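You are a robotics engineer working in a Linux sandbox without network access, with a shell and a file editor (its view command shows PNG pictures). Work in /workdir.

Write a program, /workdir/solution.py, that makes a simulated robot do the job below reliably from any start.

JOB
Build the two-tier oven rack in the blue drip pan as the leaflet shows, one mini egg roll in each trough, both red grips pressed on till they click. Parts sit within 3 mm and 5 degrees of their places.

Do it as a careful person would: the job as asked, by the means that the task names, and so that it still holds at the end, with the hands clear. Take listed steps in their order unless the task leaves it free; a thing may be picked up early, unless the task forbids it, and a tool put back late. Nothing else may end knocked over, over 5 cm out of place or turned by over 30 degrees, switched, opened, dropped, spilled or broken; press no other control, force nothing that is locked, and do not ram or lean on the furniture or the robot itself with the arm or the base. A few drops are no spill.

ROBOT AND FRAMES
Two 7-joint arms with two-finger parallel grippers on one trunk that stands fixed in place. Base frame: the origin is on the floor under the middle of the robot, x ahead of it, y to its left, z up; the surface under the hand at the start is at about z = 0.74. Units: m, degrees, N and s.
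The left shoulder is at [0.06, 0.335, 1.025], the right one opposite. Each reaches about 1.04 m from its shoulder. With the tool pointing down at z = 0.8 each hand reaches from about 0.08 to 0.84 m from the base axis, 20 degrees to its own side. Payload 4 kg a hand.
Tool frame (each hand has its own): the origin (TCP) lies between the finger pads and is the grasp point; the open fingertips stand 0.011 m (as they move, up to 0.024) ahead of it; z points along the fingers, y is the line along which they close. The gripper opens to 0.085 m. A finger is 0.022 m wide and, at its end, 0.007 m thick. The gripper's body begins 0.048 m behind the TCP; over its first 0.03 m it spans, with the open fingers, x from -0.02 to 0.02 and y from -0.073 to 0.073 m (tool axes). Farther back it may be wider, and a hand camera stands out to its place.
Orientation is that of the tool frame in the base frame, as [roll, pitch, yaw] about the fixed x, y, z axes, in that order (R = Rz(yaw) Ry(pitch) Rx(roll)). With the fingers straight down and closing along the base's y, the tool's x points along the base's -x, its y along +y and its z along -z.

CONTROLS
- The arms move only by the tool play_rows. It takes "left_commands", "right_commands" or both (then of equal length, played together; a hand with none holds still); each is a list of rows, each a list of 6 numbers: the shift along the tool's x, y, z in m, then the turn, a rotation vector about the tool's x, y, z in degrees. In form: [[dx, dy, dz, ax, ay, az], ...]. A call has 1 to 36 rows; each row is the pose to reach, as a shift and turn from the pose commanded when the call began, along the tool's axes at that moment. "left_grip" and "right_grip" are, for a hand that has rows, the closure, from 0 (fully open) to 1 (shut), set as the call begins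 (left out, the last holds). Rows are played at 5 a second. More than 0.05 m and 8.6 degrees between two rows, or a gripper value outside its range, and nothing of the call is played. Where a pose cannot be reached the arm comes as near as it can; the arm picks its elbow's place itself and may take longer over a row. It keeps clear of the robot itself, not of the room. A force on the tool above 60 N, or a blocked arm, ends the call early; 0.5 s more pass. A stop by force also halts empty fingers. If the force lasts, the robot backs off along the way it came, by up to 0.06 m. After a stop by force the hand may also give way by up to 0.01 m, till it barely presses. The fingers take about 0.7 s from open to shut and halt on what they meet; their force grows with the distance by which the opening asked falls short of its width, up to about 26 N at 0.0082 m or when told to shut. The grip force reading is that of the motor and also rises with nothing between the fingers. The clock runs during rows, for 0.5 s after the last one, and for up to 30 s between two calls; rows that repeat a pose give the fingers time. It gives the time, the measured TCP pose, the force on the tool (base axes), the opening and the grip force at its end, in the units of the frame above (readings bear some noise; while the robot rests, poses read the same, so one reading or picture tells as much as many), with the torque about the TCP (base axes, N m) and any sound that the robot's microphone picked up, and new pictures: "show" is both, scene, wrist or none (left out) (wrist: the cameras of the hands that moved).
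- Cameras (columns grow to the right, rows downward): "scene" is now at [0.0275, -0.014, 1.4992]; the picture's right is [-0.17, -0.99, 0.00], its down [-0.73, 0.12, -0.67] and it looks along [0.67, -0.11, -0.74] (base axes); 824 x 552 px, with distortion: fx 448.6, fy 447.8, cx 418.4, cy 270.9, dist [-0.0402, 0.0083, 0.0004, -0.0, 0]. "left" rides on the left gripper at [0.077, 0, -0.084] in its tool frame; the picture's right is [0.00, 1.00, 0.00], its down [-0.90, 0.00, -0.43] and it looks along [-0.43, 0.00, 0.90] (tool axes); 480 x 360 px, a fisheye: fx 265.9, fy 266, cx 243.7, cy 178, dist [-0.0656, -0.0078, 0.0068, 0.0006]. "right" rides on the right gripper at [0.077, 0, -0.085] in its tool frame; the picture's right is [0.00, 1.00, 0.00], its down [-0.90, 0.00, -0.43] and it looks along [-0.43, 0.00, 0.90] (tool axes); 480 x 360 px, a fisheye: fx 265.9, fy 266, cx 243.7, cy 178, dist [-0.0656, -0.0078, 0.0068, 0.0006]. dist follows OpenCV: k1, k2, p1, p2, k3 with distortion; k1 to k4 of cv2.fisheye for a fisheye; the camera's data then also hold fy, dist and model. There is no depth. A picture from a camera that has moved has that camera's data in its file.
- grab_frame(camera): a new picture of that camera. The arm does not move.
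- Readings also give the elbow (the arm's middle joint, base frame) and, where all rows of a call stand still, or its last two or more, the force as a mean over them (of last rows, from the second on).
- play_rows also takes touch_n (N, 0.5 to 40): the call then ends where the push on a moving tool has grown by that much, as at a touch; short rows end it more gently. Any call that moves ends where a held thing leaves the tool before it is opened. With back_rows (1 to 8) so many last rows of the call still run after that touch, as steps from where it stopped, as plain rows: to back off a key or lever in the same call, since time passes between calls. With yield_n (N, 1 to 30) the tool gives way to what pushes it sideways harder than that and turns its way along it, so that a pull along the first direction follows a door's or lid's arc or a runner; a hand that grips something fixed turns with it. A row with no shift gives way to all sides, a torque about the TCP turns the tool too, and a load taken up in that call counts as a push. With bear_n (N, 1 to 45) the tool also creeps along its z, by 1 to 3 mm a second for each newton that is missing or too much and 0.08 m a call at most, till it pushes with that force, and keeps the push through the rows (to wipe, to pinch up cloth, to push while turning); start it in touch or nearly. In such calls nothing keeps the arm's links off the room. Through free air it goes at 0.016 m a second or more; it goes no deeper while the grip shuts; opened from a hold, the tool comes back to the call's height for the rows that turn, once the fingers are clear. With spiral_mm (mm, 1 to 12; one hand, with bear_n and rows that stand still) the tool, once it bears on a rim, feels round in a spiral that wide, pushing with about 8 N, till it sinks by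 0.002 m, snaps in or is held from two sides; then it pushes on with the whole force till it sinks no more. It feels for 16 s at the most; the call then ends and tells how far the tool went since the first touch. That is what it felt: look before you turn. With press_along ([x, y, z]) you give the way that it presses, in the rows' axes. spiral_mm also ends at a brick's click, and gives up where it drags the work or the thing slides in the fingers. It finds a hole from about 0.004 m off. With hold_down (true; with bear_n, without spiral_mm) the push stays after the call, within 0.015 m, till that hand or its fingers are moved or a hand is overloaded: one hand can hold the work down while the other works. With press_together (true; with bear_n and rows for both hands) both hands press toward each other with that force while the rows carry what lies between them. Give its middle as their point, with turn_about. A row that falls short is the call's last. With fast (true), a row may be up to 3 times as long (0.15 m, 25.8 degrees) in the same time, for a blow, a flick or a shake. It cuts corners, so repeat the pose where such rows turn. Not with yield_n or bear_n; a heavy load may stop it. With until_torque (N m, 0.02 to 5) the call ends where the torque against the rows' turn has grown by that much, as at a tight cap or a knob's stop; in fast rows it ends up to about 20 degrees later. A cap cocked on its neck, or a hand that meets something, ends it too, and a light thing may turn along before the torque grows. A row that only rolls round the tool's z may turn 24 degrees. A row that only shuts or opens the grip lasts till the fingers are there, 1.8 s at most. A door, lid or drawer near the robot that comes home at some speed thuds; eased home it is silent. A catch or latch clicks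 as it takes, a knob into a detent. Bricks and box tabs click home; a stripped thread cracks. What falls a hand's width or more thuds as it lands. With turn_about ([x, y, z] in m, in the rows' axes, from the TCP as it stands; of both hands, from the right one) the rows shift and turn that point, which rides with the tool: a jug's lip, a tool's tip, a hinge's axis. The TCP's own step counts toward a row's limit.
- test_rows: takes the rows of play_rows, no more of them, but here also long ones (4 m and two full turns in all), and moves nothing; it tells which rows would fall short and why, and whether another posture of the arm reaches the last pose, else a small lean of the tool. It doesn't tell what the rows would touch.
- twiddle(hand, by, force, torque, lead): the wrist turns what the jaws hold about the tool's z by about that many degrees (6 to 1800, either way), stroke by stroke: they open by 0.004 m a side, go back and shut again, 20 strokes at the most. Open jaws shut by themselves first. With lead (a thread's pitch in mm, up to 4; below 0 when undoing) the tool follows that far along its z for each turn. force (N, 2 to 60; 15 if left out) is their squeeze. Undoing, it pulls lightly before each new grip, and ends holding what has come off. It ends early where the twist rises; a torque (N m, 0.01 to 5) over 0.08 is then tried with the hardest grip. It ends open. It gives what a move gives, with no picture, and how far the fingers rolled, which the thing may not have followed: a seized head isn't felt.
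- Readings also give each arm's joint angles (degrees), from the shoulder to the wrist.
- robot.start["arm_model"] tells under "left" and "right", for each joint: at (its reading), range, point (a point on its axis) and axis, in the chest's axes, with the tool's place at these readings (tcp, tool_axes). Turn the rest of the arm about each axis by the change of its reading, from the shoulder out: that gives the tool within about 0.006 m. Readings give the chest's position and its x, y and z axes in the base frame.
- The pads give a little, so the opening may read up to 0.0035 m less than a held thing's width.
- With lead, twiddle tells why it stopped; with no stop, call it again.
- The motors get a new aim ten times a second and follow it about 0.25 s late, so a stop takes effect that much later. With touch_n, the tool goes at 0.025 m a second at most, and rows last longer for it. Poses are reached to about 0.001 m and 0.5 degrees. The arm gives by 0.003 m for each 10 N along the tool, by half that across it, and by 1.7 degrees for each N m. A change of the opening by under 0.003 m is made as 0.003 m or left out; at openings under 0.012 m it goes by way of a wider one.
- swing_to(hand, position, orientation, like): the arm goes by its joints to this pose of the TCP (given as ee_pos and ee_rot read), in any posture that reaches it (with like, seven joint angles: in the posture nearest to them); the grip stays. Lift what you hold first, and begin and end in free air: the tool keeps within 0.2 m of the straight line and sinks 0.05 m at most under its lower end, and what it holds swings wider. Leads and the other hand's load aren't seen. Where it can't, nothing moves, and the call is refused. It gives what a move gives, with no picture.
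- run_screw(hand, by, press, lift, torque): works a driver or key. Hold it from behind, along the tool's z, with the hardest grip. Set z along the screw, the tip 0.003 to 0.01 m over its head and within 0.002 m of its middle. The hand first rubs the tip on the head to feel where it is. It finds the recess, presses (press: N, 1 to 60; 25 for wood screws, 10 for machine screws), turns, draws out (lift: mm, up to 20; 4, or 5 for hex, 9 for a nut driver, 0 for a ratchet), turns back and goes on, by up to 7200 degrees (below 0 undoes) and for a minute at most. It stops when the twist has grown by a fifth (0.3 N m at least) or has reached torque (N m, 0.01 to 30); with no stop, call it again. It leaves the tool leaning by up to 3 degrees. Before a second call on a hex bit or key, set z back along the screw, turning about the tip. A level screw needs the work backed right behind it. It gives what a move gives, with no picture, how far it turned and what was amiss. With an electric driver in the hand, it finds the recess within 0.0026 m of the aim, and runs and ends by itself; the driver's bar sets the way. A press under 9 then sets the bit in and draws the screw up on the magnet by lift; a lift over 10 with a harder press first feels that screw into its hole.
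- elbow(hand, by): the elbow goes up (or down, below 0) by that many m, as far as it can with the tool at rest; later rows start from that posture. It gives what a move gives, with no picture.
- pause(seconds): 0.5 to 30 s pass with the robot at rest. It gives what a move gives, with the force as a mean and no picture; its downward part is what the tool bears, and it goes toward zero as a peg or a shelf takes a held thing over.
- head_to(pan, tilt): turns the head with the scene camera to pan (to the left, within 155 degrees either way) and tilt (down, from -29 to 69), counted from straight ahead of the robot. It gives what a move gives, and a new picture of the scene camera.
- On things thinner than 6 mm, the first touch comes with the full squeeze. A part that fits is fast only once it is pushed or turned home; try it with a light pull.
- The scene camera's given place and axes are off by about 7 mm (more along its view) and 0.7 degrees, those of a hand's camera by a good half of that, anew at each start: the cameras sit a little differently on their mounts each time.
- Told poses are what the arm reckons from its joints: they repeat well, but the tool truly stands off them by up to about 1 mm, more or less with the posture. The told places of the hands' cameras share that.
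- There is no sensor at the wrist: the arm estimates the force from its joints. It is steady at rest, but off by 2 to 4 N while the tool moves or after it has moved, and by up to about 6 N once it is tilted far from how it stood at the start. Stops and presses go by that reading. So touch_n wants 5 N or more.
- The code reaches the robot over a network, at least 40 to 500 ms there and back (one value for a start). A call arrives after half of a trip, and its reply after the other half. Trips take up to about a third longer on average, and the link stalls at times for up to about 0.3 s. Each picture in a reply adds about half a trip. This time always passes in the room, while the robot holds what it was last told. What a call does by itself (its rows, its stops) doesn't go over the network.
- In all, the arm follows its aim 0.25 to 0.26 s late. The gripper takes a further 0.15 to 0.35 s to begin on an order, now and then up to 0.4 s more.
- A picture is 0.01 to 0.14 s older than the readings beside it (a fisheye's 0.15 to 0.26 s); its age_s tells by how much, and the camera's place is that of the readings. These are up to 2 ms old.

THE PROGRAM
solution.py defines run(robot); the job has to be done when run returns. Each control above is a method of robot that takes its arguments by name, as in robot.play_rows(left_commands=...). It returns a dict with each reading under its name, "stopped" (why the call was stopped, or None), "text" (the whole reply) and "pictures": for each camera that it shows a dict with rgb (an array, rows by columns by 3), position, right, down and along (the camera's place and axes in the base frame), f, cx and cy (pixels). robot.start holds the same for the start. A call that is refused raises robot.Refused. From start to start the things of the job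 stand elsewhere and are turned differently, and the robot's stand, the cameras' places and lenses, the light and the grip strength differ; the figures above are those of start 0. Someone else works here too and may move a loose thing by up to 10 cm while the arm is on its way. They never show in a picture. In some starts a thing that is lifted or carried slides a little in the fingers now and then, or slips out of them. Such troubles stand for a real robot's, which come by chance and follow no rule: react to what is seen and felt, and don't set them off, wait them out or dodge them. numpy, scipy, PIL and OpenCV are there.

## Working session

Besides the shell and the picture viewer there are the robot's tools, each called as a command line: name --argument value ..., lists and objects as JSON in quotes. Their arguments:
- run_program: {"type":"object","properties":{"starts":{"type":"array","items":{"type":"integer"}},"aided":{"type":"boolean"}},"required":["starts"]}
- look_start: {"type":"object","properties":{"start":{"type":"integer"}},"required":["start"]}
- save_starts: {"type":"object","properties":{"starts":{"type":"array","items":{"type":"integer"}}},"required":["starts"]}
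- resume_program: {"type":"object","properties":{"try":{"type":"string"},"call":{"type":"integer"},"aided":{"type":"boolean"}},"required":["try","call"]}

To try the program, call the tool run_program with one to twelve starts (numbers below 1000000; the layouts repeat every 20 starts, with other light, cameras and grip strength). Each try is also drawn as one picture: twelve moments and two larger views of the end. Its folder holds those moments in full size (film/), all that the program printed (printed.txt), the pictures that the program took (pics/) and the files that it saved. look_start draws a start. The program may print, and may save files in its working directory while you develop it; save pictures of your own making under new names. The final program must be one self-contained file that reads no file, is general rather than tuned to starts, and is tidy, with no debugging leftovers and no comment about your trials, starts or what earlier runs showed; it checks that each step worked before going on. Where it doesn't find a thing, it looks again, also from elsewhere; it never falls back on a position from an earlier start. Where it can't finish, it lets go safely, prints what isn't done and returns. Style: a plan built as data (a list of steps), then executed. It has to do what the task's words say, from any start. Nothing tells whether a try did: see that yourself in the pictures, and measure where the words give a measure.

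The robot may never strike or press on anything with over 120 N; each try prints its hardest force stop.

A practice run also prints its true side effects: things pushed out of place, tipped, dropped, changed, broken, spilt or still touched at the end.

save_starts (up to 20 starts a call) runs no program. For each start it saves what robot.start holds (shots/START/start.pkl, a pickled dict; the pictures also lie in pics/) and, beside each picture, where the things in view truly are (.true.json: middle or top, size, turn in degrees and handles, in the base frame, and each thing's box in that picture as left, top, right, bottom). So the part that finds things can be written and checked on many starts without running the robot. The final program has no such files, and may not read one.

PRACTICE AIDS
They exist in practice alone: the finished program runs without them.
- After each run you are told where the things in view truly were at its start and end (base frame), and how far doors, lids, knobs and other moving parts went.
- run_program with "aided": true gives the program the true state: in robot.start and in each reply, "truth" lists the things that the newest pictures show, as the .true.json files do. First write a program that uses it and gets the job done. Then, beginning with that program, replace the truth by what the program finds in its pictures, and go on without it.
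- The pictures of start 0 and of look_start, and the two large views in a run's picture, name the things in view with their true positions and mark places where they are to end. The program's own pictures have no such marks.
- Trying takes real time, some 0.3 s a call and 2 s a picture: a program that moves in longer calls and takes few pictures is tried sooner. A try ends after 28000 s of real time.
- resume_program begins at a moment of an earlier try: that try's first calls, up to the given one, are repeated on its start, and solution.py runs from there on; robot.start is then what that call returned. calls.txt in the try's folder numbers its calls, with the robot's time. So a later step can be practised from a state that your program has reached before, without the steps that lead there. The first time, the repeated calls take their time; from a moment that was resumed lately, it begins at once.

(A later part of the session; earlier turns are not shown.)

```bash
cd /workdir; cat src/d_arm.py src/e_bench.py
```

```text
# ---------------------------------------------------------------- reach and clearance
# A stance is [x, y, z, tilt about x, tilt about y, heading]: the camera's side of the hand faces heading.

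SHOULDER = np.array([0.06, -0.335, 1.025])
UPPER_ARM, FOREARM, HAND = 0.421, 0.314, 0.309
EASY_HEADING = -155          # the middle of the last joint's travel
DOWN = turned('y', 180)
CAMERA = np.array([0.077, 0, -0.085])
SIGHT = np.array([-0.31, 0, 0.95])   # a ray of the camera that passes well clear of the fingers


def stance_of(tool, heading=EASY_HEADING):
    quaternion = Rotation.from_matrix((tool @ DOWN)[:3, :3]).as_quat()
    heading = near_angle(2 * np.degrees(np.arctan2(*quaternion[2:])), heading)
    return np.r_[twist_of(tool @ DOWN @ turned('z', -heading))[:5], heading]


def tool_at(stance):
    return nudged(np.r_[stance[:5], 0]) @ turned('z', stance[5]) @ DOWN


def stances_between(corners, stride):
    stances = []
    for start, end in zip(corners, corners[1:]):
        count = int(max(norm((end - start)[:3]) / stride, (norm((end - start)[3:5]) + abs(end - start)[5]) / 7.5)) + 1
        stances += [*np.linspace(start, end, count + 1)[1:], end]
    return stances


def strain(tool):
    """A cost that grows as this pose takes the arm's joints toward their ends; huge beyond them."""
    arm = tool[:3, 3] - HAND * tool[:3, 2] - SHOULDER
    span = norm(arm)
    if not 0.272 < span < 0.722:
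        return 100 + beyond(span, 0.272, 0.722, 0.01)
    arm /= span
    along = (span ** 2 + FOREARM ** 2 - UPPER_ARM ** 2) / (2 * span * FOREARM)
    side = np.array([-arm[1], arm[0], 0]) / np.hypot(arm[0], arm[1])
    up = (Z - arm[2] * arm) / np.hypot(arm[0], arm[1])
    forearm, across = np.array([[along, -np.sqrt(1 - along ** 2)], [np.sqrt(1 - along ** 2), along]]) @ (arm, up)
    bend = np.degrees(np.arccos(np.clip(forearm @ tool[:3, 2], -1, 1)))
    roll = abs(np.degrees(np.arctan2(side @ tool[:3, 2], -across @ tool[:3, 2])))
    turn = near_angle(np.degrees(np.arctan2(-tool[0, 1], tool[1, 1])) - EASY_HEADING, 0)
    return (beyond(span, 0.33, 0.68, 0.03) + beyond(bend, 25, 100, 10) + beyond(roll, 0, 55, 20)
            + beyond(turn, -120, 130, 35) + 100 * (bend > 115 or roll > 95 or abs(turn) > 172))


@cache
def finger_points(gap):
    return np.vstack([np.linspace(piece[:4], piece[-4:], 5).reshape(-1, 3) for piece in finger_pieces(gap)])


@cache
def blocks(shape):
    """Middles and half sizes of the boxes round a shape's pieces, and points spread over them."""
    low, high = (np.array([end(piece, axis=0) for piece in shape.solid]) for end in (np.min, np.max))
    points = np.array(list(product(*np.linspace(low.min(axis=0), high.max(axis=0), 5).T)))
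    return (low + high) / 2, (high - low) / 2, points


def crowding(points, parts, margin):
    """A cost for each part that these points come nearer to than margin."""
    cost = 0
    for part in parts:
        middles, halves, spread = blocks(part.shape)
        local = carried(inv(part.pose), points)
        local = local[((local > spread[0] - margin) & (local < spread[-1] + margin)).all(axis=1)]
        if len(local):
            out = abs(local[:, None] - middles) - halves + part.shape.rounding
            gap = (norm(np.maximum(out, 0), axis=2) + np.minimum(out.max(axis=2), 0)).min() - part.shape.rounding
            cost += min(beyond(gap, margin, np.inf, margin / 2), 30)
    return cost


# ---------------------------------------------------------------- the arm

class Arm:
    def __init__(self, robot):
        self.robot, self.reading = robot, robot.start
        picture = robot.start['pictures']['right']
        axes = Rotation.from_matrix(np.c_[picture['right'], picture['down'], picture['along']])
        self.lens = Lens(inv(self.tool) @ nudged(np.r_[picture['position'], axes.as_rotvec(degrees=True)]))
        self.aim, self.heard = self.tool, ''

    def pose_of(self, side):
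        return moved(self.reading[side + '_ee_pos']) @ turned('xyz', self.reading[side + '_ee_rot'])

    @property
    def tool(self):
        return self.pose_of('right')

    @property
    def stance(self):
        return stance_of(self.aim, EASY_HEADING + self.reading['right_joint angles'][6])

    @property
    def gap(self):
        return self.reading['right_finger_gap']

    @property
    def squeeze(self):
        return self.reading['right_gripper_force']

    def play(self, rows, side='right', **options):
        """Plays the rows and tells whether a touch ended them."""
        try:
            self.reading = self.robot.play_rows(**{side + '_commands': np.array(rows, float).tolist()}, **options)
        except self.robot.Refused as refusal:
            raise Trouble(f'a move was refused: {refusal}')
        self.heard += ''.join(line for line in self.reading['text'].splitlines() if line.startswith('heard'))
        stopped = self.reading['stopped']
        if side == 'right':
            self.aim = self.aim @ nudged(rows[-1])
        if stopped or not close(self.aim, self.tool, 0.0015, 0.8):
            self.aim = self.tool
        if stopped and 'spiral_mm' not in options and 'as much as was asked' not in stopped:
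            raise Trouble(stopped)
        return bool(stopped)

    def follow(self, corners, stride=0.04, **options):
        """Goes through these stances in straight stretches; tells whether a touch stopped it."""
        tools = [tool_at(stance) for stance in stances_between([self.stance, *corners], stride)]
        while tools:
            rows = [twist_of(inv(self.aim) @ tool) for tool in tools[:36]]
            rows = list(takewhile(lambda row: norm(row[3:]) < 165, rows))
            if self.play(rows, **options):
                return True
            reached, tools = tools[len(rows) - 1], tools[len(rows):]
            if tools and not close(self.aim, reached, 0.005, 1):
                self.settle(reached)
        return False

    def glide(self, *tools, **options):
        return self.follow([stance_of(tool, self.stance[5]) for tool in tools], **options)

    def settle(self, tool, stride=0.04):
        """Goes straight to this pose, and makes up for what it falls short."""
        for _ in range(3):
            if not close(self.aim, tool, 0.0002, 0.1):
                self.glide(tool, stride=stride)
        if not close(self.tool, tool, 0.004, 3):
            raise Trouble('the arm did not get there')

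    def touch(self, *tools, force, stride=0.002):
        return self.glide(*tools, stride=stride, touch_n=force)

    def bear(self, force, rows, **options):
        """Pushes straight down with this force."""
        self.play(np.zeros((rows, 6)), bear_n=force, press_along=(-self.tool[2, :3]).tolist(), **options)

    def open_to(self, gap):
        self.play(np.zeros((1, 6)), right_grip=closure(gap))

    def look(self):
        self.play(np.zeros((1, 6)), show='wrist')
        return View(self.reading['pictures']['right'], self.tool, self.gap, self.lens)

    def park_left(self, place):
        """Takes the left hand level out of the right one's way."""
        tool = self.pose_of('left')
        shift = tool[:3, :3].T @ np.r_[place - tool[:2, 3], 0]
        self.play(np.linspace(np.zeros(6), np.r_[shift, 0, 0, 0], int(norm(shift) / 0.04) + 2)[1:], side='left')
        if norm(self.pose_of('left')[:2, 3] - place) > 0.08:
            raise Trouble('the left hand is in the way')


def closure(gap):
    return float(np.clip(1 - gap / 0.0852, 0, 1))


# ---------------------------------------------------------------- what the robot knows of the table

def obstacle(xs, ys, zs, rounding=0.001):
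    return Shape('obstacle', 0, None, [box(xs, ys, zs)], [], rounding=rounding)


TRUNK = Part(obstacle((-200, 130), (-200, 200), (0, 1700), 0.05), np.eye(4))
TABLE_TOP = Part(obstacle((0, 1200), (-1000, 1000), (-100, 0)), moved(TABLE * Z))
LEAFLET = obstacle((0, 200), (-330, 330), (0, 310))
SUPPORTS = {ROLL: obstacle((-72, 72), (-38, 38), (-17, -5)), LEG: obstacle((-25, 25), (-25, 25), (-43, -23), 0.008)}

SURVEYS = [[(-0.1, 0.3, -90), (-0.1, 0.1, -90), (-0.12, -0.1, -90), (-0.03, -0.3, -90), (-0.15, -0.15, -180),
            (-0.1, 0.2, -180)],
           [(-0.05, 0.38, -210), (-0.2, 0.05, -150), (0, 0, -180), (-0.2, -0.35, -150), (0.1, -0.33, -150)]
           ]                             # from the pan's middle, and heading
CALIBRATION = [(-60, 15, 0.3), (-60, -10, 0.19), (-150, 30, 0.2), (-150, -20, 0.24), (-240, -10, 0.19),
               (-240, 15, 0.3)]          # heading, lean and distance
PERCHES = (0.006, 0.02, 0.036, 0.08, 0.1)   # how far above the table a fallen part may come to rest
FALLEN = np.array([0.01, 0.01, 0.01, 12, 12, 10])


def lying(shift, turn):
    """The slack of a part whose height and level are set by what it rests on."""
    return np.array([shift, shift, 0, 0, 0, turn])


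def convincing(found):
    return found.share > 0.6 and found.witnesses > 0


def overlap(part, other):
    middle = carried(part.pose, np.vstack(part.shape.solid)).mean(axis=0, keepdims=True)
    if (part.shape in FRAMES) != (other.shape in FRAMES):
        return part.shape is LEG and crowding(middle, [other], 0.006) > 1
    return norm(part.place - other.place) < 0.02 or crowding(middle, [other], 0.006) > 1


def facing(pose, direction):
    """Of a part's two like ends, the pose with its x axis toward direction."""
    return pose if pose[:3, 0] @ direction >= 0 else pose @ turned('z', 180)


def wood_gains(views):
    """Colour gains that bring the table top to the colour WOOD."""
    r, g, b = np.vstack([view.picture['rgb'][~view.blind] for view in views]).T.astype(float)
    wood = (r > g) & (g > 1.15 * b) & (r > 1.6 * b) & (r > 60)
    return WOOD / np.median([r[wood], g[wood], b[wood]], axis=1)


class Bench:
    """The parts as last seen, and the moves and looks that keep clear of them."""

    def __init__(self, robot):
        self.arm = Arm(robot)
        self.parts, self.fixtures = [], [TRUNK]
        self.held = self.in_hand = None
        self.middle = np.array([0.58, -0.18, TABLE])
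        self.lost_at = {}

    def one(self, shape):
        return next(part for part in self.parts if part.shape is shape)

    def loose(self, shape):
        return [part for part in self.parts if part.shape is shape and not part.base and part is not self.held]

    def missing(self, shape):
        return shape.count - sum(part.shape is shape for part in self.parts)

    def others(self, *skipped):
        return [part for part in self.parts + self.fixtures if part not in (self.held, *skipped)]

    def bulk(self, gap):
        """Points that stand for the hand and its load, in the tool's frame."""
        load = [carried(self.in_hand, blocks(self.held.shape)[2])] if self.held else []
        return np.vstack([finger_points(round(gap, 3)), BODY, *load])

    def travel(self, tool, gap=None):
        """Goes up, across and down to this pose, as low as is clear, and round the front if need be."""
        start, end = self.arm.stance, stance_of(tool)
        points, others = self.bulk(max(self.arm.gap, gap or 0)), [*self.others(), TABLE_TOP]
        best, lowest = (np.inf, None), max(start[2], end[2])
        for height, detour in product(lowest + np.arange(0, 0.2, 0.015), (0, 1)):
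            cost = 15 * (height - lowest) + 0.4 * detour
            if cost > best[0]:
                continue
            across = [np.r_[stance[:2], height, stance[3:]] for stance in (start, end)]
            if detour:
                across[1:1] = [np.r_[self.middle[0] - 0.03, stance[1:]] for stance in across]
            tools = [tool_at(stance) for stance in stances_between([across[0], *across], 0.025)]
            cost += sum(crowding(carried(t, points), others, 0.016) + 3 * (strain(t) > 100) for t in tools)
            best = min(best, (cost, across), key=itemgetter(0))
        self.arm.follow([*best[1], end], **({'right_grip': closure(gap)} if gap else {}))
        self.arm.settle(tool)

    def look(self):
        view = self.arm.look()
        if self.held:
            self.held.pose = view.tool @ self.in_hand
            view.blind |= view.cover(self.held.shape.solid, self.held.pose, 5)
        return view

    def look_as(self, wish, point, distance):
        """Looks at a point from the side that suits wish(heading, lean, sight), as reach and room allow."""
        def option(angles):
            turn = turned('ZY', angles) @ DOWN
            tool = moved(point - carried(turn, CAMERA + distance * SIGHT)) @ turn
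            near = crowding(carried(tool, self.bulk(self.arm.gap)), [*self.others(), TABLE_TOP], 0.02)
            return wish(*angles, turn[:3, :3] @ SIGHT) + strain(tool) + near, tool

        self.travel(min(map(option, product(range(-300, 1, 15), range(-30, 51, 10))), key=itemgetter(0))[1])
        return self.look()

    def look_at(self, point, distance, heading, lean=15):
        return self.look_as(lambda h, l, _: ((h - heading) / 40) ** 2 + ((l - lean) / 25) ** 2, point, distance)

    def covers(self, part):
        return [other for other in self.parts if other not in (part, self.held)
                and other.place[2] > part.place[2] - 0.002 and norm(other.place - part.place) < 0.25]

    def seen(self, part, views, slack):
        """Corrects the part's pose from the views, if it shows there."""
        found = match(views, part.looks, part.pose, slack, self.covers(part))
        if convincing(found):
            self.shift(part, found.pose)
        return convincing(found)

    def shift(self, part, pose):
        """Gives the part a new pose; what is built on it goes along."""
        for other in self.parts:
            if other.base is part:
                self.shift(other, pose @ inv(part.pose) @ other.pose)
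        part.pose = pose

    def relocate(self, part, view, slack):
        """Corrects the part's pose from the view or from another one; where it doesn't show, it is lost."""
        if self.seen(part, [view], slack):
            return
        if self.seen(part, [self.look_at(part.place, 0.24, self.arm.stance[5] + 30)], slack):
            self.travel(view.tool)
            return
        if part.base or part.shape is PAN:
            self.follow_pan()
        else:
            self.lose(part)
        raise Trouble(f'the {part.shape.name} is not where it was')

    def lose(self, part):
        self.parts.remove(part)
        self.lost_at[part.shape] = np.r_[part.place[:2], TABLE]

    def sightings(self, shape, views, lift, slack):
        """Every match of the shape, resting so far above the table, that several views bear out."""
        for rest in shape.rests:
            part = Part(shape, raised(rest, TABLE + lift))
            for pose in likely_poses(views, part.looks, part.pose, 3 * shape.count + 2):
                covers = [other for other in self.covers(Part(shape, pose)) if other.base]
                found = match(views, part.looks, pose, slack, covers)
                if found.share > 0.75 and found.witnesses > 1 and tone(views, part.looks, found.pose) > part.looks.tone:
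                    yield found

    def admit(self, shape, finds):
        for found in sorted(finds, key=lambda found: -found.share):
            part = Part(shape, facing(found.pose, X if shape is ROLL else -Y))
            if self.missing(shape) and not any(overlap(part, other) for other in self.others(*self.fixtures)):
                self.parts.append(part)

    def search(self, shape, views):
        """Puts the loose parts of this shape that the views show in place of those thought to be there."""
        stale = [part for part in self.loose(shape) if sum(view.shows(part.place) for view in views) > 1]
        self.parts = [part for part in self.parts if part not in stale]
        self.admit(shape, self.sightings(shape, views, 0, lying(0.01, 10)))
        if self.missing(shape) and shape in self.lost_at:
            self.admit(shape, [found for lift in PERCHES for found in self.sightings(shape, views, lift, FALLEN)])

    def survey(self, shapes):
        """Looks the whole table over for these shapes, and once more from elsewhere if some are missing."""
        views = []
        for spots in SURVEYS:
            views += [self.look_at(self.middle + (x, y, 0), 0.36, heading) for x, y, heading in spots]
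            self.arm.lens.gains = wood_gains(views)
            for shape in shapes:
                self.search(shape, views)
            if not any(map(self.missing, shapes)):
                return
        unseen = [shape.name for shape in shapes if not self.loose(shape)]
        if unseen:
            raise Trouble('found no ' + ' and no '.join(unseen))

    def find(self, shape):
        """Looks for missing parts of this shape round the spot where one was lost, then everywhere."""
        if shape in self.lost_at:
            distance = 0.33 if shape in FRAMES else 0.27
            self.search(shape, [self.look_at(self.lost_at[shape], distance, heading, lean)
                                for heading, lean in ((-60, 10), (-120, 35), (-180, 0), (-240, 15))])
        if self.missing(shape):
            self.survey([shape])

    def follow_pan(self):
        """Finds the pan anew and takes what is built in it along."""
        pan = self.one(PAN)
        self.lose(pan)
        try:
            self.find(PAN)
            self.shift(pan, facing(self.one(PAN).pose, pan.pose[:3, 0]))
        finally:
            self.parts = [pan, *[part for part in self.parts if part.shape is not PAN]]

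    def calibrate(self):
        """Learns the camera's true place on the hand from views round the lower rack."""
        rack = self.one(LOWER)
        views = [self.look_at(rack.place + 0.02 * Z, distance, heading, lean)
                 for heading, lean, distance in CALIBRATION]
        found = match(views, LOWER, rack.pose, lying(0.01, 5), spans=(14, 10, 8, 6, 4, 3, 2, 2))
        if found.share < 0.85:
            raise Trouble('the views of the lower rack do not agree')
        self.arm.lens.mount = self.arm.lens.mount @ found.lens_offset
        self.arm.lens.slack = np.zeros(6)
        rack.pose = found.pose
```

```bash
cd /workdir; cat src/f_job.py; cat dev.py; cat mk.sh; cat off.py
```

```text
# ---------------------------------------------------------------- choosing a grasp

STEEPEST = -0.49             # the tool's z points down by at least this much


@dataclass
class Move:
    """A grasp (the tool in the part's frame) and where it takes the part."""
    cost: float
    hold: Hold
    grasp: np.ndarray
    goal: np.ndarray


def grasps(pose, holds):
    """Every way to come at a part lying so from above: its hold and the tool's pose in the part's frame."""
    for hold, sign in product(holds, (1, -1)):
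        y = sign * pose[:3, :3] @ hold.axis
        if abs(y[2]) < 0.37:
            z = (y[2] * y - Z) / np.sqrt(1 - y[2] ** 2)
            frame = moved(hold.point)
            frame[:3, :3] = pose[:3, :3].T @ np.c_[np.cross(y, z), y, z]
            for lean in range(-50, 61, 5):
                yield hold, backed(frame @ turned('y', lean), fingertip(hold.width) - hold.depth)


def awkwardness(tool, shape, hold, others):
    """What it costs to have the hand at this pose, and just short of it."""
    if tool[2, 2] > STEEPEST:
        return np.inf
    cost = (np.degrees(np.arccos(-tool[2, 2].clip(-1, 1))) / 35) ** 2 + (tool[2, 1] / 0.25) ** 2
    cost += max(strain(tool), strain(backed(tool, shape.standoff)), strain(raised(tool, 0.09)))
    if cost < 100:
        cost += crowding(carried(tool, finger_points(hold.opening)), others, 0.01)
        cost += crowding(carried(tool, BODY), [*others, TABLE_TOP], 0.025)
    return cost


def above_floor(grasp, hold, shape, pose):
    """The grasp, drawn back till the fingertips clear what the part stands on at this pose."""
    reach = hold.opening / 2 + 0.007
    tips = np.array(list(product((-0.011, 0.011), (-reach, reach), (fingertip(hold.width),))))
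    tool = pose @ grasp
    short = Part(shape, pose).bottom + 0.002 - carried(tool, tips)[:, 2].min()
    return backed(grasp, max(0, short) / max(-tool[2, 2], 0.5))


# ---------------------------------------------------------------- handling

@dataclass(frozen=True)
class Step:
    words: str
    action: str
    shape: Shape = None
    base: Shape = None
    offset: tuple = None     # where the part belongs in the base's frame, in mm


@dataclass
class Fit:
    """How a shape goes home."""
    action: str
    yaws: tuple              # the turns on its base that are all right
    entry: float             # how far above its place it first meets the base
    hover: float             # how far above its place it waits for a last look
    within: tuple            # how near its place it has to be seen afterward, in m and degrees


FITS = {LOWER: Fit('rest', (0, 180), 0.015, 0.11, (0.0015, 1.2)),
        ROLL: Fit('lay', (90,), 0.012, 0.06, (0.0022, 4)),
        LEG: Fit('plug', tuple(range(0, 360, 10)), 0.014, 0.045, (0.003, 5)),
        UPPER: Fit('rest', (0, 180), 0.014, 0.04, (0.003, 2)),
        GRIP: Fit('click', (0, 180), 0.016, 0.04, (0.003, 5))}
DITHER = [(0, 0), (0, 0), (1.5, 0), (-1.5, 0), (0, 1.5), (0, -1.5), (2, 2), (-2, -2), (2, -2), (-2, 2)]
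IN_HAND_SLACK = np.array([0.003, 0.0003, 0.003, 0.3, 4, 0.3])
WEDGE_GAP = 0.0254           # asked for from shut, it leaves the jaws a millimetre narrower than a roll


def slack_of(part, shift, turn):
    return lying(shift, 0 if part.shape is LEG and abs(part.pose[2, 2]) > 0.9 else turn)


def in_place(part, goal):
    """Whether the part sits at its goal, either way round."""
    distance, angle = FITS[part.shape].within
    axis = 2 if part.shape is LEG else 0
    return (norm(part.place - goal[:3, 3]) < distance
            and abs(part.pose[:3, axis] @ goal[:3, axis]) > np.cos(np.radians(angle)))


class Builder(Bench):
    def __init__(self, robot):
        super().__init__(robot)
        self.done = {}           # each finished step and its part
        self.vacated = {}        # where the racks lay
        self.move = self.origin = self.local = None
        self.miss = np.zeros(3)  # how far from its aim the lower rack has come to lie

    def best_move(self, part, pose, goals, holds, skipped=()):
        """The least awkward grasp that takes the part from pose to one of the goals."""
        shape, others = part.shape, self.others(part, *skipped)
        beside = [other for other in others if other.shape is not SUPPORTS.get(shape)]
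        starts = []
        for hold, grasp in grasps(pose, holds):
            if min((goal @ grasp)[2, 2] for goal in (goals[0], goals[-1])) < STEEPEST:
                grasp = above_floor(grasp, hold, shape, pose)
                starts.append((awkwardness(pose @ grasp, shape, hold, beside), hold, grasp))
        best = Move(np.inf, None, None, None)
        for cost, hold, grasp in sorted(starts, key=itemgetter(0)):
            if cost >= min(best.cost, 100):
                break
            for goal in goals:
                total = cost + awkwardness(goal @ grasp, shape, hold, others)
                if total < best.cost:
                    best = Move(total, hold, above_floor(grasp, hold, shape, goal), goal)
        return best

    def take(self, part, move):
        """Has a last look at the part, grasps it and lifts it clear."""
        shape, hold = part.shape, move.hold
        if move.cost > 40:
            raise Trouble(f'the {shape.name} cannot be reached')
        if shape is ROLL:
            self.arm.open_to(0)
        self.travel(backed(part.pose @ move.grasp, shape.standoff), WEDGE_GAP if shape is ROLL else hold.opening)
        self.relocate(part, self.look(), slack_of(part, 0.006, 5))
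        tool = part.pose @ move.grasp
        if shape is ROLL:    # wedged between set jaws, it is held without a dent
            self.come_in(raised(tool, 0.022), tool, 0.002)
        else:
            self.come_in(backed(tool, 0.04), tool, 0.005)
            self.arm.open_to(0)
        if not self.gripping(hold):
            self.let_go(hold.opening, shape.standoff)
            raise Trouble(f'the fingers did not close on the {shape.name}')
        self.held, self.move, self.origin = part, move, part.pose
        self.in_hand = moved((inv(self.arm.tool) @ tool)[:3, 3] * (1, 0, 1)) @ inv(move.grasp)
        self.arm.glide(raised(self.arm.aim, 0.035), stride=0.007)

    def come_in(self, start, tool, stride):
        self.arm.settle(start)
        if self.arm.touch(tool, force=8, stride=stride) and apart(self.arm.tool, tool)[0] > 0.003:
            self.arm.glide(start)
            raise Trouble('the fingers met something on their way')

    def gripping(self, hold):
        return abs(self.arm.gap - hold.width + 0.001) < 0.004

    def let_go(self, gap, distance):
        if self.held:
            self.held.pose = self.arm.tool @ self.in_hand
        self.held = None
        self.arm.open_to(gap)
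        self.arm.settle(backed(self.arm.tool, distance))

    def still_held(self, view):
        """Tells whether the part is still in the hand, and corrects its pose there."""
        part, hold = self.held, self.move.hold
        view = View(view.picture, view.tool, view.gap, view.lens)
        if not self.gripping(hold) or part.shape is ROLL and tone([view], ROLL, part.pose) < ROLL.tone:
            self.held = None
            self.lose(part)
            return False
        if part.shape is not LEG:
            found = match([view], part.looks, part.pose, IN_HAND_SLACK,
                          pivot=view.tool @ moved((fingertip(hold.width) - 0.008) * Z))
            if convincing(found) and part.shape is not ROLL:
                part.pose, self.in_hand = found.pose, inv(view.tool) @ found.pose
        return True

    def tool_for(self, goal):
        return goal @ inv(self.in_hand)

    def short_of(self, goal):
        return (self.arm.tool @ self.in_hand)[2, 3] - goal[2, 3]

    def lower(self, goal, entry, force):
        """Lowers the part on to its place till it touches; tells how far above the place it stopped."""
        tool = self.tool_for(goal)
        self.arm.settle(raised(tool, entry + 0.007))
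        for _ in range(2):
            self.arm.touch(raised(tool, -0.003), force=force)
            if self.short_of(goal) < 0.003:
                break
        return self.short_of(goal)

    def lay(self, goal, entry):
        tool = self.tool_for(goal)
        self.arm.settle(raised(tool, entry + 0.015), stride=0.015)
        self.arm.touch(raised(tool, 0.001), force=6, stride=0.004)
        return self.short_of(goal) < 0.005

    def rest(self, goal, entry):
        return self.lower(goal, entry, 7) < 0.003

    def plug(self, goal, entry):
        if self.lower(goal, entry, 8) > 0.007:
            self.arm.bear(8, 3, spiral_mm=6)
        return self.short_of(goal) < 0.007

    def click(self, goal, entry):
        self.arm.heard = ''
        if self.lower(goal, entry, 7) > 0.007:
            return False
        for force in (17, 23, 30):
            self.arm.bear(force, 10)
            if 'snap' in self.arm.heard or 'click' in self.arm.heard:
                return True
        return False

    def seat(self, base, local):
        """Brings the held part to its place on the base, aiming anew after each miss."""
        shape = self.held.shape
        fit = FITS[shape]
        self.travel(raised(self.tool_for(base.pose @ local), fit.hover))
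        for aside in DITHER:
            view = self.look()
            if not self.still_held(view):
                raise Trouble(f'the {shape.name} has slipped out of the hand')
            self.relocate(base, view, lying(0.002, 1))
            goal = base.pose @ moved(np.r_[aside, 0] * MM) @ local
            if getattr(self, fit.action)(goal, fit.entry):
                return
            self.arm.glide(raised(self.arm.tool, fit.hover - self.short_of(goal)), stride=0.01)
        self.set_down(self.origin)
        raise Trouble(f'the {shape.name} does not go into its place')

    def set_down(self, goal):
        part = self.held
        self.travel(raised(self.tool_for(goal), 0.03))
        (self.lay if part.shape is ROLL else self.rest)(goal, 0.005)
        self.let_go(self.move.hold.opening, part.shape.standoff)
        part.pose = goal

    def stage_poses(self, rest):
        """Poses on the stretch of table that the two racks have left free."""
        spots = np.linspace(self.vacated[LOWER], self.vacated[UPPER], 9)[1::2]
        return [moved([*spot, TABLE]) @ turned('z', yaw) @ rest for spot, yaw in product(spots, range(0, 360, 30))]

    def find_slot(self, grip):
        """Looks at one of the two faces where the grip's slot may be, and turns its pose to suit."""
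        def wish(heading, lean, sight):
            return beyond(abs(sight @ grip.pose[:3, 2]), 0.62, 1, 0.05) + ((heading - self.arm.stance[5]) / 200) ** 2

        view = self.look_as(wish, grip.place, 0.17)
        self.relocate(grip, view, lying(0.006, 5))
        if (view.camera[:3, 3] - grip.place) @ grip.pose[:3, 2] > 0:
            grip.pose = grip.pose @ turned('y', 180)
        face = box(range(-2, 3), (-16, -15, 15, 16, *range(-9, 10, 3)), (-14,)).reshape(5, -1, 3)
        red = sample(view.picture['rgb'][..., 0].astype(np.float32),
                     view.pixels(carried(inv(view.camera) @ grip.pose, face)))
        if (red[:, 4:].mean(axis=1) / red[:, :4].min(axis=1)).min() > 0.8:
            grip.pose = grip.pose @ turned('y', 180)

    def stand_up(self, grip):
        """Turns the grip over, a quarter turn at a time, till it stands on its slot."""
        for _ in range(6):
            self.find_slot(grip)
            if grip.pose[2, 2] > 0.9:
                return
            flat = abs(grip.pose[2, 2]) < 0.7 and abs(grip.pose[2, 0]) > 0.7
            rests = [GRIP.rests[1]] if flat else [GRIP.rests[0], GRIP.rests[0] @ turned('z', 180)]
            goals = [pose for rest in rests for pose in self.stage_poses(rest)]
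            move = self.best_move(grip, grip.pose, goals, GRIP.holds[1:] if flat else GRIP.holds)
            if move.cost > 5.5 and flat:
                as_it_lies = GRIP.rests[0] @ turned('z', 180 * (grip.pose[2, 0] > 0))
                ready = min(self.stage_poses(as_it_lies), key=lambda pose: self.best_move(
                    grip, pose, [move.goal] if move.hold else goals, GRIP.holds[1:]).cost)
                if not close(ready, grip.pose, 0.02, 20):
                    move = self.best_move(grip, grip.pose, [ready], GRIP.holds)
            self.take(grip, move)
            self.set_down(move.goal)
        raise Trouble('the red grip does not come to stand on its slot')

    def fetch(self, step, part):
        """Takes the part up in the way that best suits its place."""
        shape, base = step.shape, self.one(step.base)
        if shape is GRIP:
            self.stand_up(part)
        goals = [base.pose @ moved(np.array(step.offset) * MM) @ turned('z', yaw) for yaw in FITS[shape].yaws]
        move = self.best_move(part, part.pose, goals, shape.holds[:1] if shape is GRIP else shape.holds,
                              [self.one(PAN)])
        self.take(part, move)
        self.local = inv(base.pose) @ move.goal
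        if shape in FRAMES and norm(self.origin[:2, 3] - base.place[:2]) > 0.15:
            self.vacated.setdefault(shape, self.origin[:2, 3])

    def prepare(self, _):
        """Finds the parts and learns the camera."""
        self.arm.park_left(np.array([0.35, 0.5]))
        self.parts, self.fixtures = [], [TRUNK]
        self.survey([PAN, LOWER])
        pan = self.one(PAN)
        self.middle = pan.place.copy()
        self.fixtures.append(Part(LEAFLET, moved(self.middle + 0.11 * X) @ turned('y', 25)))
        self.calibrate()
        self.relocate(pan, self.look_at(pan.place, 0.24, -90), lying(0.01, 5))
        self.survey([UPPER, ROLL, GRIP, LEG])
        self.fixtures += [Part(SUPPORTS[part.shape], part.pose) for part in self.parts if part.shape in SUPPORTS]

    def build(self, step):
        """Takes one part to its place and makes sure that it sits there."""
        shape, base = step.shape, self.one(step.base)
        if self.held and self.still_held(self.look()) and self.local is None:
            self.set_down(self.move.goal)
        if not self.held:
            self.local = None
            if self.missing(shape):
                self.find(shape)
            self.fetch(step, max(self.loose(shape), key=lambda part: (
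                norm(part.place - base.place) < 0.15, norm(part.place - SHOULDER))))
        part = self.held
        self.seat(base, moved(-self.miss * (shape is LOWER)) @ self.local)
        self.let_go(self.move.hold.width + 0.007, shape.standoff)
        part.pose = base.pose @ self.local
        view = self.look()
        self.relocate(base, view, lying(0.002, 1))
        self.relocate(part, view, slack_of(part, 0.003, 3))
        if not in_place(part, base.pose @ self.local):
            off = (inv(base.pose) @ part.pose - self.local)[:3, 3]
            if shape is LOWER and norm(off) < 0.003:
                self.miss += off
            raise Trouble(f'the {shape.name} sits {norm(off) / MM:.1f} mm off its place, or askew')
        if shape in FRAMES:
            part.pose = facing(part.pose, base.pose[:3, 0])
        part.base = base
        return part


# ---------------------------------------------------------------- the job

PLAN = [
    Step('find the parts', 'prepare'),
    Step('lower rack into the pan', 'build', LOWER, PAN, (0, 0, 4)),
    *[Step(f'egg roll into the lower trough at {x} mm', 'build', ROLL, LOWER, (x, 0, 25)) for x in (-66, -22, 22, 66)],
    *[Step(f'leg into the socket at {x}, {y} mm', 'build', LEG, LOWER, (x, y, 49)) for x, y in SOCKETS],
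    Step('upper rack on to the legs', 'build', UPPER, LOWER, (0, 0, 72)),
    *[Step(f'red grip on to the tab at {x} mm', 'build', GRIP, UPPER, (x, 0, 42)) for x in (-100, 100)],
    *[Step(f'egg roll into the upper trough at {x} mm', 'build', ROLL, UPPER, (x, 0, 25)) for x in (-66, 66, -22, 22)],
]
TRIES = 6


def run(robot):
    builder, failures = Builder(robot), Counter()
    while (pending := [step for step in PLAN if step not in builder.done]) and failures[pending[0]] < TRIES:
        step = pending[0]
        try:
            builder.done[step] = getattr(builder, step.action)(step)
            print('done:', step.words)
        except Trouble as trouble:
            failures[step] += 1
            print(f'{step.words}: {trouble}')
    with suppress(Trouble):
        if builder.held:
            builder.set_down(builder.origin)
    with suppress(Trouble):
        builder.travel(tool_at((0.42, -0.4, 1.0, 0, 0, -150)))
    if pending:
        print('not done:', '; '.join(step.words for step in pending))


# ================================================================ DEV HARNESS
import pickle, time, os
np.set_printoptions(suppress=True, linewidth=200, precision=2)
NAMES = {PAN: 'blue drip pan', LOWER: 'black lower rack', UPPER: 'silver upper rack', LOWER_ON_BLUE: 'black lower rack', ROLL: 'mini egg roll', LEG: 'rack leg', GRIP: 'red grip'}
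CENTRE = {PAN: .009, LOWER: .023, LOWER_ON_BLUE: .023, UPPER: .022}
DEV = dict(n=0, calls=0, truth=[], cases=[], views={}, bench=None, t0=time.process_time())
_print = print
def print(*a):
    with open('log.txt', 'a') as f: _print(f"[{DEV['calls']}]", *a, file=f)
    s = str(a[0])
    if not s.startswith(('   ', 'take', 'search', 'done')) or 'WATCH' in s or (s == '   text' and 'snap' not in str(a) and 'out of reach' not in str(a)): _print(f"[{DEV['calls']}]", *a, flush=True)
def true_of(shape, pose, truth):
    c = carried(pose, np.array([0, 0, CENTRE.get(shape, 0)]))
    L = [t for t in truth if t['name'] == NAMES[shape]]
    if not L: return None
    t = min(L, key=lambda t: norm(t['centre'] - c)); d = (c - t['centre']) * 1e3
    if shape is GRIP and norm(d) > 25: return None
    ax = pose[:3, 1 if shape is GRIP else 0]; yaw = np.degrees(np.arctan2(ax[1], ax[0]))
    if shape is GRIP and t['tilt'] > 45: yaw += 90
    return d, (0 if shape is LEG else near_angle(2 * (yaw - t['yaw']), 0) / 2), t
def err(shape, pose, truth):
    e = true_of(shape, pose, truth)
    return '-' if e is None else '(%.1f %.1f %.1f|%.1f t%d)' % (*e[0], e[1], e[2]['tilt'])
_play = Arm.play
def play(self, rows, side='right', **o):
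    DEV['calls'] += 1
    try: return _play(self, rows, side, **o)
    finally:
        r = self.reading; x = [l[:170] for l in r['text'].split('\n') if not l.startswith(('left_', 'right_', 'chest', 'head pan', 'clock', 'right joints', 'left joints')) and 'as much as was asked' not in l and 'picture' not in l]
        if x: print('   text', x)
        j = r['right_joint angles']; DEV['j6'], was = j[5], DEV.get('j6', 90)
        if j[5] < 5 <= was: print('FLIP', stance_of(self.tool), j)
        DEV.setdefault('log', []).append((DEV['calls'], o, len(rows), {k: v for k, v in r.items() if k.startswith('right') or k in ('stopped', 'clock')}))
Arm.play = play
def watch(r):
    T = r.get('truth', []); b = DEV['bench']; old = DEV['truth']
    for t in T:
        L = [o for o in old if o['name'] == t['name']]
        if L and min(norm(np.array(o['centre']) - t['centre']) for o in L) > .008 and not (b.held and NAMES[b.held.shape] == t['name']) and not any(norm(carried(p.pose, np.array([0, 0, CENTRE.get(p.shape, 0)])) - t['centre']) < .005 for p in b.parts) and DEV['calls'] > 40: print('   WATCH', t['name'], t['centre'], t['yaw'], t['tilt'])
    DEV['truth'] = old + T
TAG = {}
_look = Arm.look
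def look(self):
    v = _look(self); watch(self.reading); v.truth = self.reading.get('truth', []); v.id = DEV['calls']; b = DEV['bench']; TAG[id(v.picture)] = (v.truth, v.id)
    DEV['views'][v.id] = dict(picture={**v.picture, 'rgb': cv2.imencode('.png', v.picture['rgb'][..., ::-1])[1]}, tool=v.tool, gap=v.gap, truth=v.truth,
        parts=[(p.shape.name, p.pose.copy(), bool(p.base), p is b.held) for p in b.parts], in_hand=b.in_hand, mount=self.lens.mount.copy(), gains=self.lens.gains)
    e = b.held and true_of(b.held.shape, v.tool @ b.in_hand, v.truth)
    if e and (norm(e[0]) > 3 or 3 < abs(e[1]) < 85 or (e[2]['tilt'] > 3 and b.held.shape in (LOWER, UPPER, LEG))): print('SLID', b.held.shape.name, err(b.held.shape, v.tool @ b.in_hand, v.truth), 'in tool', v.tool[:3, :3].T @ e[0])
    if b.held and v.truth: print('   load', b.held.shape.name, err(b.held.shape, v.tool @ b.in_hand, v.truth), 'gap %.1f F %.1f' % (self.gap * 1e3, self.squeeze))
    return v
Arm.look = look
_match = match
def match(views, shape, pose, slack, covers=(), pivot=None, **k):
    m = _match(views, shape, pose, slack, covers, pivot, **k)
    for v in views: v.truth, v.id = TAG[id(v.picture)]
    truth = [t for v in views for t in v.truth]
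    DEV['cases'].append(dict(views=[v.id for v in views], shape=shape.name, pose=pose.copy(), slack=slack, covers=[(p.shape.name, p.pose.copy()) for p in covers], pivot=pivot, k=k, out=(m.pose.copy(), m.share, m.witnesses), gains=views[0].lens.gains, mount=views[0].lens.mount.copy(), lslack=views[0].lens.slack))
    if len(views) == 1 or 'spans' in k:
        print('   fit', shape.name, 'held' if pivot is not None else '', '%.2f/%d' % (m.share, m.witnesses), 'moved %.1f %.1f' % tuple(np.array(apart(pose, m.pose)) * (1e3, 1)), err(shape, m.pose, truth), *([twist_of(m.lens_offset) * [1e3, 1e3, 1e3, 1, 1, 1], 'table %.4f' % m.pose[2, 3]] if 'spans' in k else []))
    e = true_of(shape, m.pose, truth)
    if CHEAT and len(views) == 1 and e is not None and (not convincing(m) or norm(e[0]) > 5):
        e0 = true_of(shape, pose, truth)
        if e0 is not None and norm(e0[0]) < 4:
            print('   CHEAT', shape.name); m.pose = pose; m.share, m.witnesses = 1, 99
    return m
_search = Bench.search
def search(self, shape, views):
    _search(self, shape, views); truth = views[-1].truth + [t for v in views for t in v.truth]; parts = self.loose(shape)
    es = [true_of(shape, p.pose, truth) for p in parts]
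    print('search', shape.name, len(parts), 'missing %d' % self.missing(shape), *[err(shape, p.pose, truth) if e else p.place * 1e3 for p, e in zip(parts, es) if e is None or norm(e[0]) > 3])
Bench.search = search
_take = Builder.take
def take(self, part, move):
    if move.hold: print('take', part.shape.name, 'cost %.1f' % move.cost, stance_of(part.pose @ move.grasp), '->', stance_of(move.goal @ move.grasp))
    _take(self, part, move); print('   took gap %.1f F %.1f' % (self.arm.gap * 1e3, self.arm.squeeze), self.arm.reading['right_joint angles'])
Builder.take = take
_lower = Builder.lower
def lower(self, goal, entry, force):
    r = _lower(self, goal, entry, force); print('   lowered short %.1f' % (r * 1e3), self.arm.reading['right_ft_force'], self.arm.reading['right_joint angles']); return r
Builder.lower = lower
_init = Bench.__init__
def init(self, robot):
    _init(self, robot); DEV['bench'] = self
Bench.__init__ = init
_run = run
CHEAT = False
def run(robot):
    try: _run(robot)
    finally:
        pickle.dump({k: DEV[k] for k in ('cases', 'views', 'log')}, open('dev.pkl', 'wb'))
        print('cpu %.0f' % (time.process_time() - DEV['t0']), 'views', len(DEV['views']))
#!/bin/sh
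# mk.sh dev|final
cd /workdir; cat src/a_*.py src/b_*.py src/c_*.py src/d_*.py src/e_*.py src/f_*.py > main.py
if [ "$1" = final ]; then cp main.py solution.py; else cat main.py dev.py > solution.py; fi
python -c "import solution"
"""offline helpers on dev.pkl files"""
import sys, pickle, glob, time
sys.path.insert(0,'/workdir')
from main import *
import main
np.set_printoptions(suppress=True, linewidth=200, precision=2)
SH={s.name:s for s in (PAN,LOWER,UPPER,ROLL,LEG,GRIP)}
NAMES = {PAN: 'blue drip pan', LOWER: 'black lower rack', UPPER: 'silver upper rack', LOWER_ON_BLUE: 'black lower rack', ROLL: 'mini egg roll', LEG: 'rack leg', GRIP: 'red grip'}
CENTRE = {PAN: .009, LOWER: .023, LOWER_ON_BLUE: .023, UPPER: .022}
def load(run):
    d=pickle.load(open(glob.glob(f'/workdir/runs/{run}*/dev.pkl')[0] if not run.endswith('.pkl') else run,'rb'))
    return d
def view(d,i,lens=None):
    r=d['views'][i]; p=dict(r['picture']); p['rgb']=cv2.imdecode(p['rgb'],1)[...,::-1].copy()
    v=View(p,r['tool'],r['gap'],lens or Lens(r['mount'].copy(),r['gains'],np.zeros(6))); v.truth=r['truth']; v.id=i; v.rec=r
    return v
def true_of(shape, pose, truth):
    c = carried(pose, np.array([0, 0, CENTRE.get(shape, 0)]))
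    L = [t for t in truth if t['name'] == NAMES[shape]]
    if not L: return None
    t = min(L, key=lambda t: norm(t['centre'] - c)); d = (c - t['centre']) * 1e3
    if shape is GRIP and norm(d) > 25: return None
    ax = pose[:3, 1 if shape is GRIP else 0]; yaw = np.degrees(np.arctan2(ax[1], ax[0]))
    if shape is GRIP and t['tilt'] > 45: yaw += 90
    return d, (0 if shape is LEG else near_angle(2 * (yaw - t['yaw']), 0) / 2), t
def err(shape, pose, truth):
    e = true_of(shape, pose, truth)
    return '-' if e is None else '(%.1f %.1f %.1f|%.1f t%d)' % (*e[0], e[1], e[2]['tilt'])
def true_pose(shape,t):
    return moved(np.array(t['centre']) - Z * CENTRE.get(shape, 0)) @ turned('z', t['yaw'])
def draw(v,items,sc=2,crop=None,img=None):
    im=cv2.resize((v.picture['rgb'] if img is None else img)[...,::-1],None,fx=sc,fy=sc,interpolation=cv2.INTER_CUBIC)
    for shape,pose,col in items:
        _,px,_=v.outline(shape.faces or shape.solid,pose,v.blind)
        for p in px: cv2.circle(im,tuple(np.round((p+.5)*sc-.5).astype(int)),1,col,-1)
    if crop: im=im[crop[1]*sc:crop[3]*sc,crop[0]*sc:crop[2]*sc]
    return im
def tile(ims,cols,out):
    h=max(i.shape[0] for i in ims); w=max(i.shape[1] for i in ims)
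    ims=[np.pad(i,((0,h-i.shape[0]),(0,w-i.shape[1]),(0,0))) for i in ims]
    while len(ims)%cols: ims.append(ims[0]*0)
    cv2.imwrite(out,np.vstack([np.hstack(ims[i:i+cols]) for i in range(0,len(ims),cols)]))
def survey_set(run, n=10):
    d=load(run); ids=list(d['views'])[:n]
    lens=Lens(d['views'][ids[0]]['mount'].copy()); vs=[view(d,i,lens) for i in ids]
    lens.gains=wood_gains(vs[:4]); truth=list({(t['name'],tuple(t['centre'])):t for v in vs for t in v.truth}.values())
    p=true_pose(LOWER,[t for t in truth if t['name']==NAMES[LOWER]][0])
    m=match(vs,LOWER,p,np.array([.01,.01,0,0,0,5]),spans=(14,10,8,6,4,3,2,2))
    lens.mount=lens.mount@m.lens_offset; lens.slack=np.zeros(6)
    return vs,truth
def showlog(d,a,b):
    for n,o,k,r in d['log']:
        if a<=n<=b:
            T=moved(r['right_ee_pos'])@turned('xyz',r['right_ee_rot']); s=stance_of(T)
            print(n,'t%.1f'%r['clock'],k,{x:(round(y,3) if isinstance(y,float) else y) for x,y in o.items() if x!='press_along'},np.round(s[:3]*1e3,1),np.round(s[3:],1),'F',r['right_ft_force'],'gap %.1f %.1f'%(r['right_finger_gap']*1e3,r['right_gripper_force']),(r['stopped'] or '')[:40])
```

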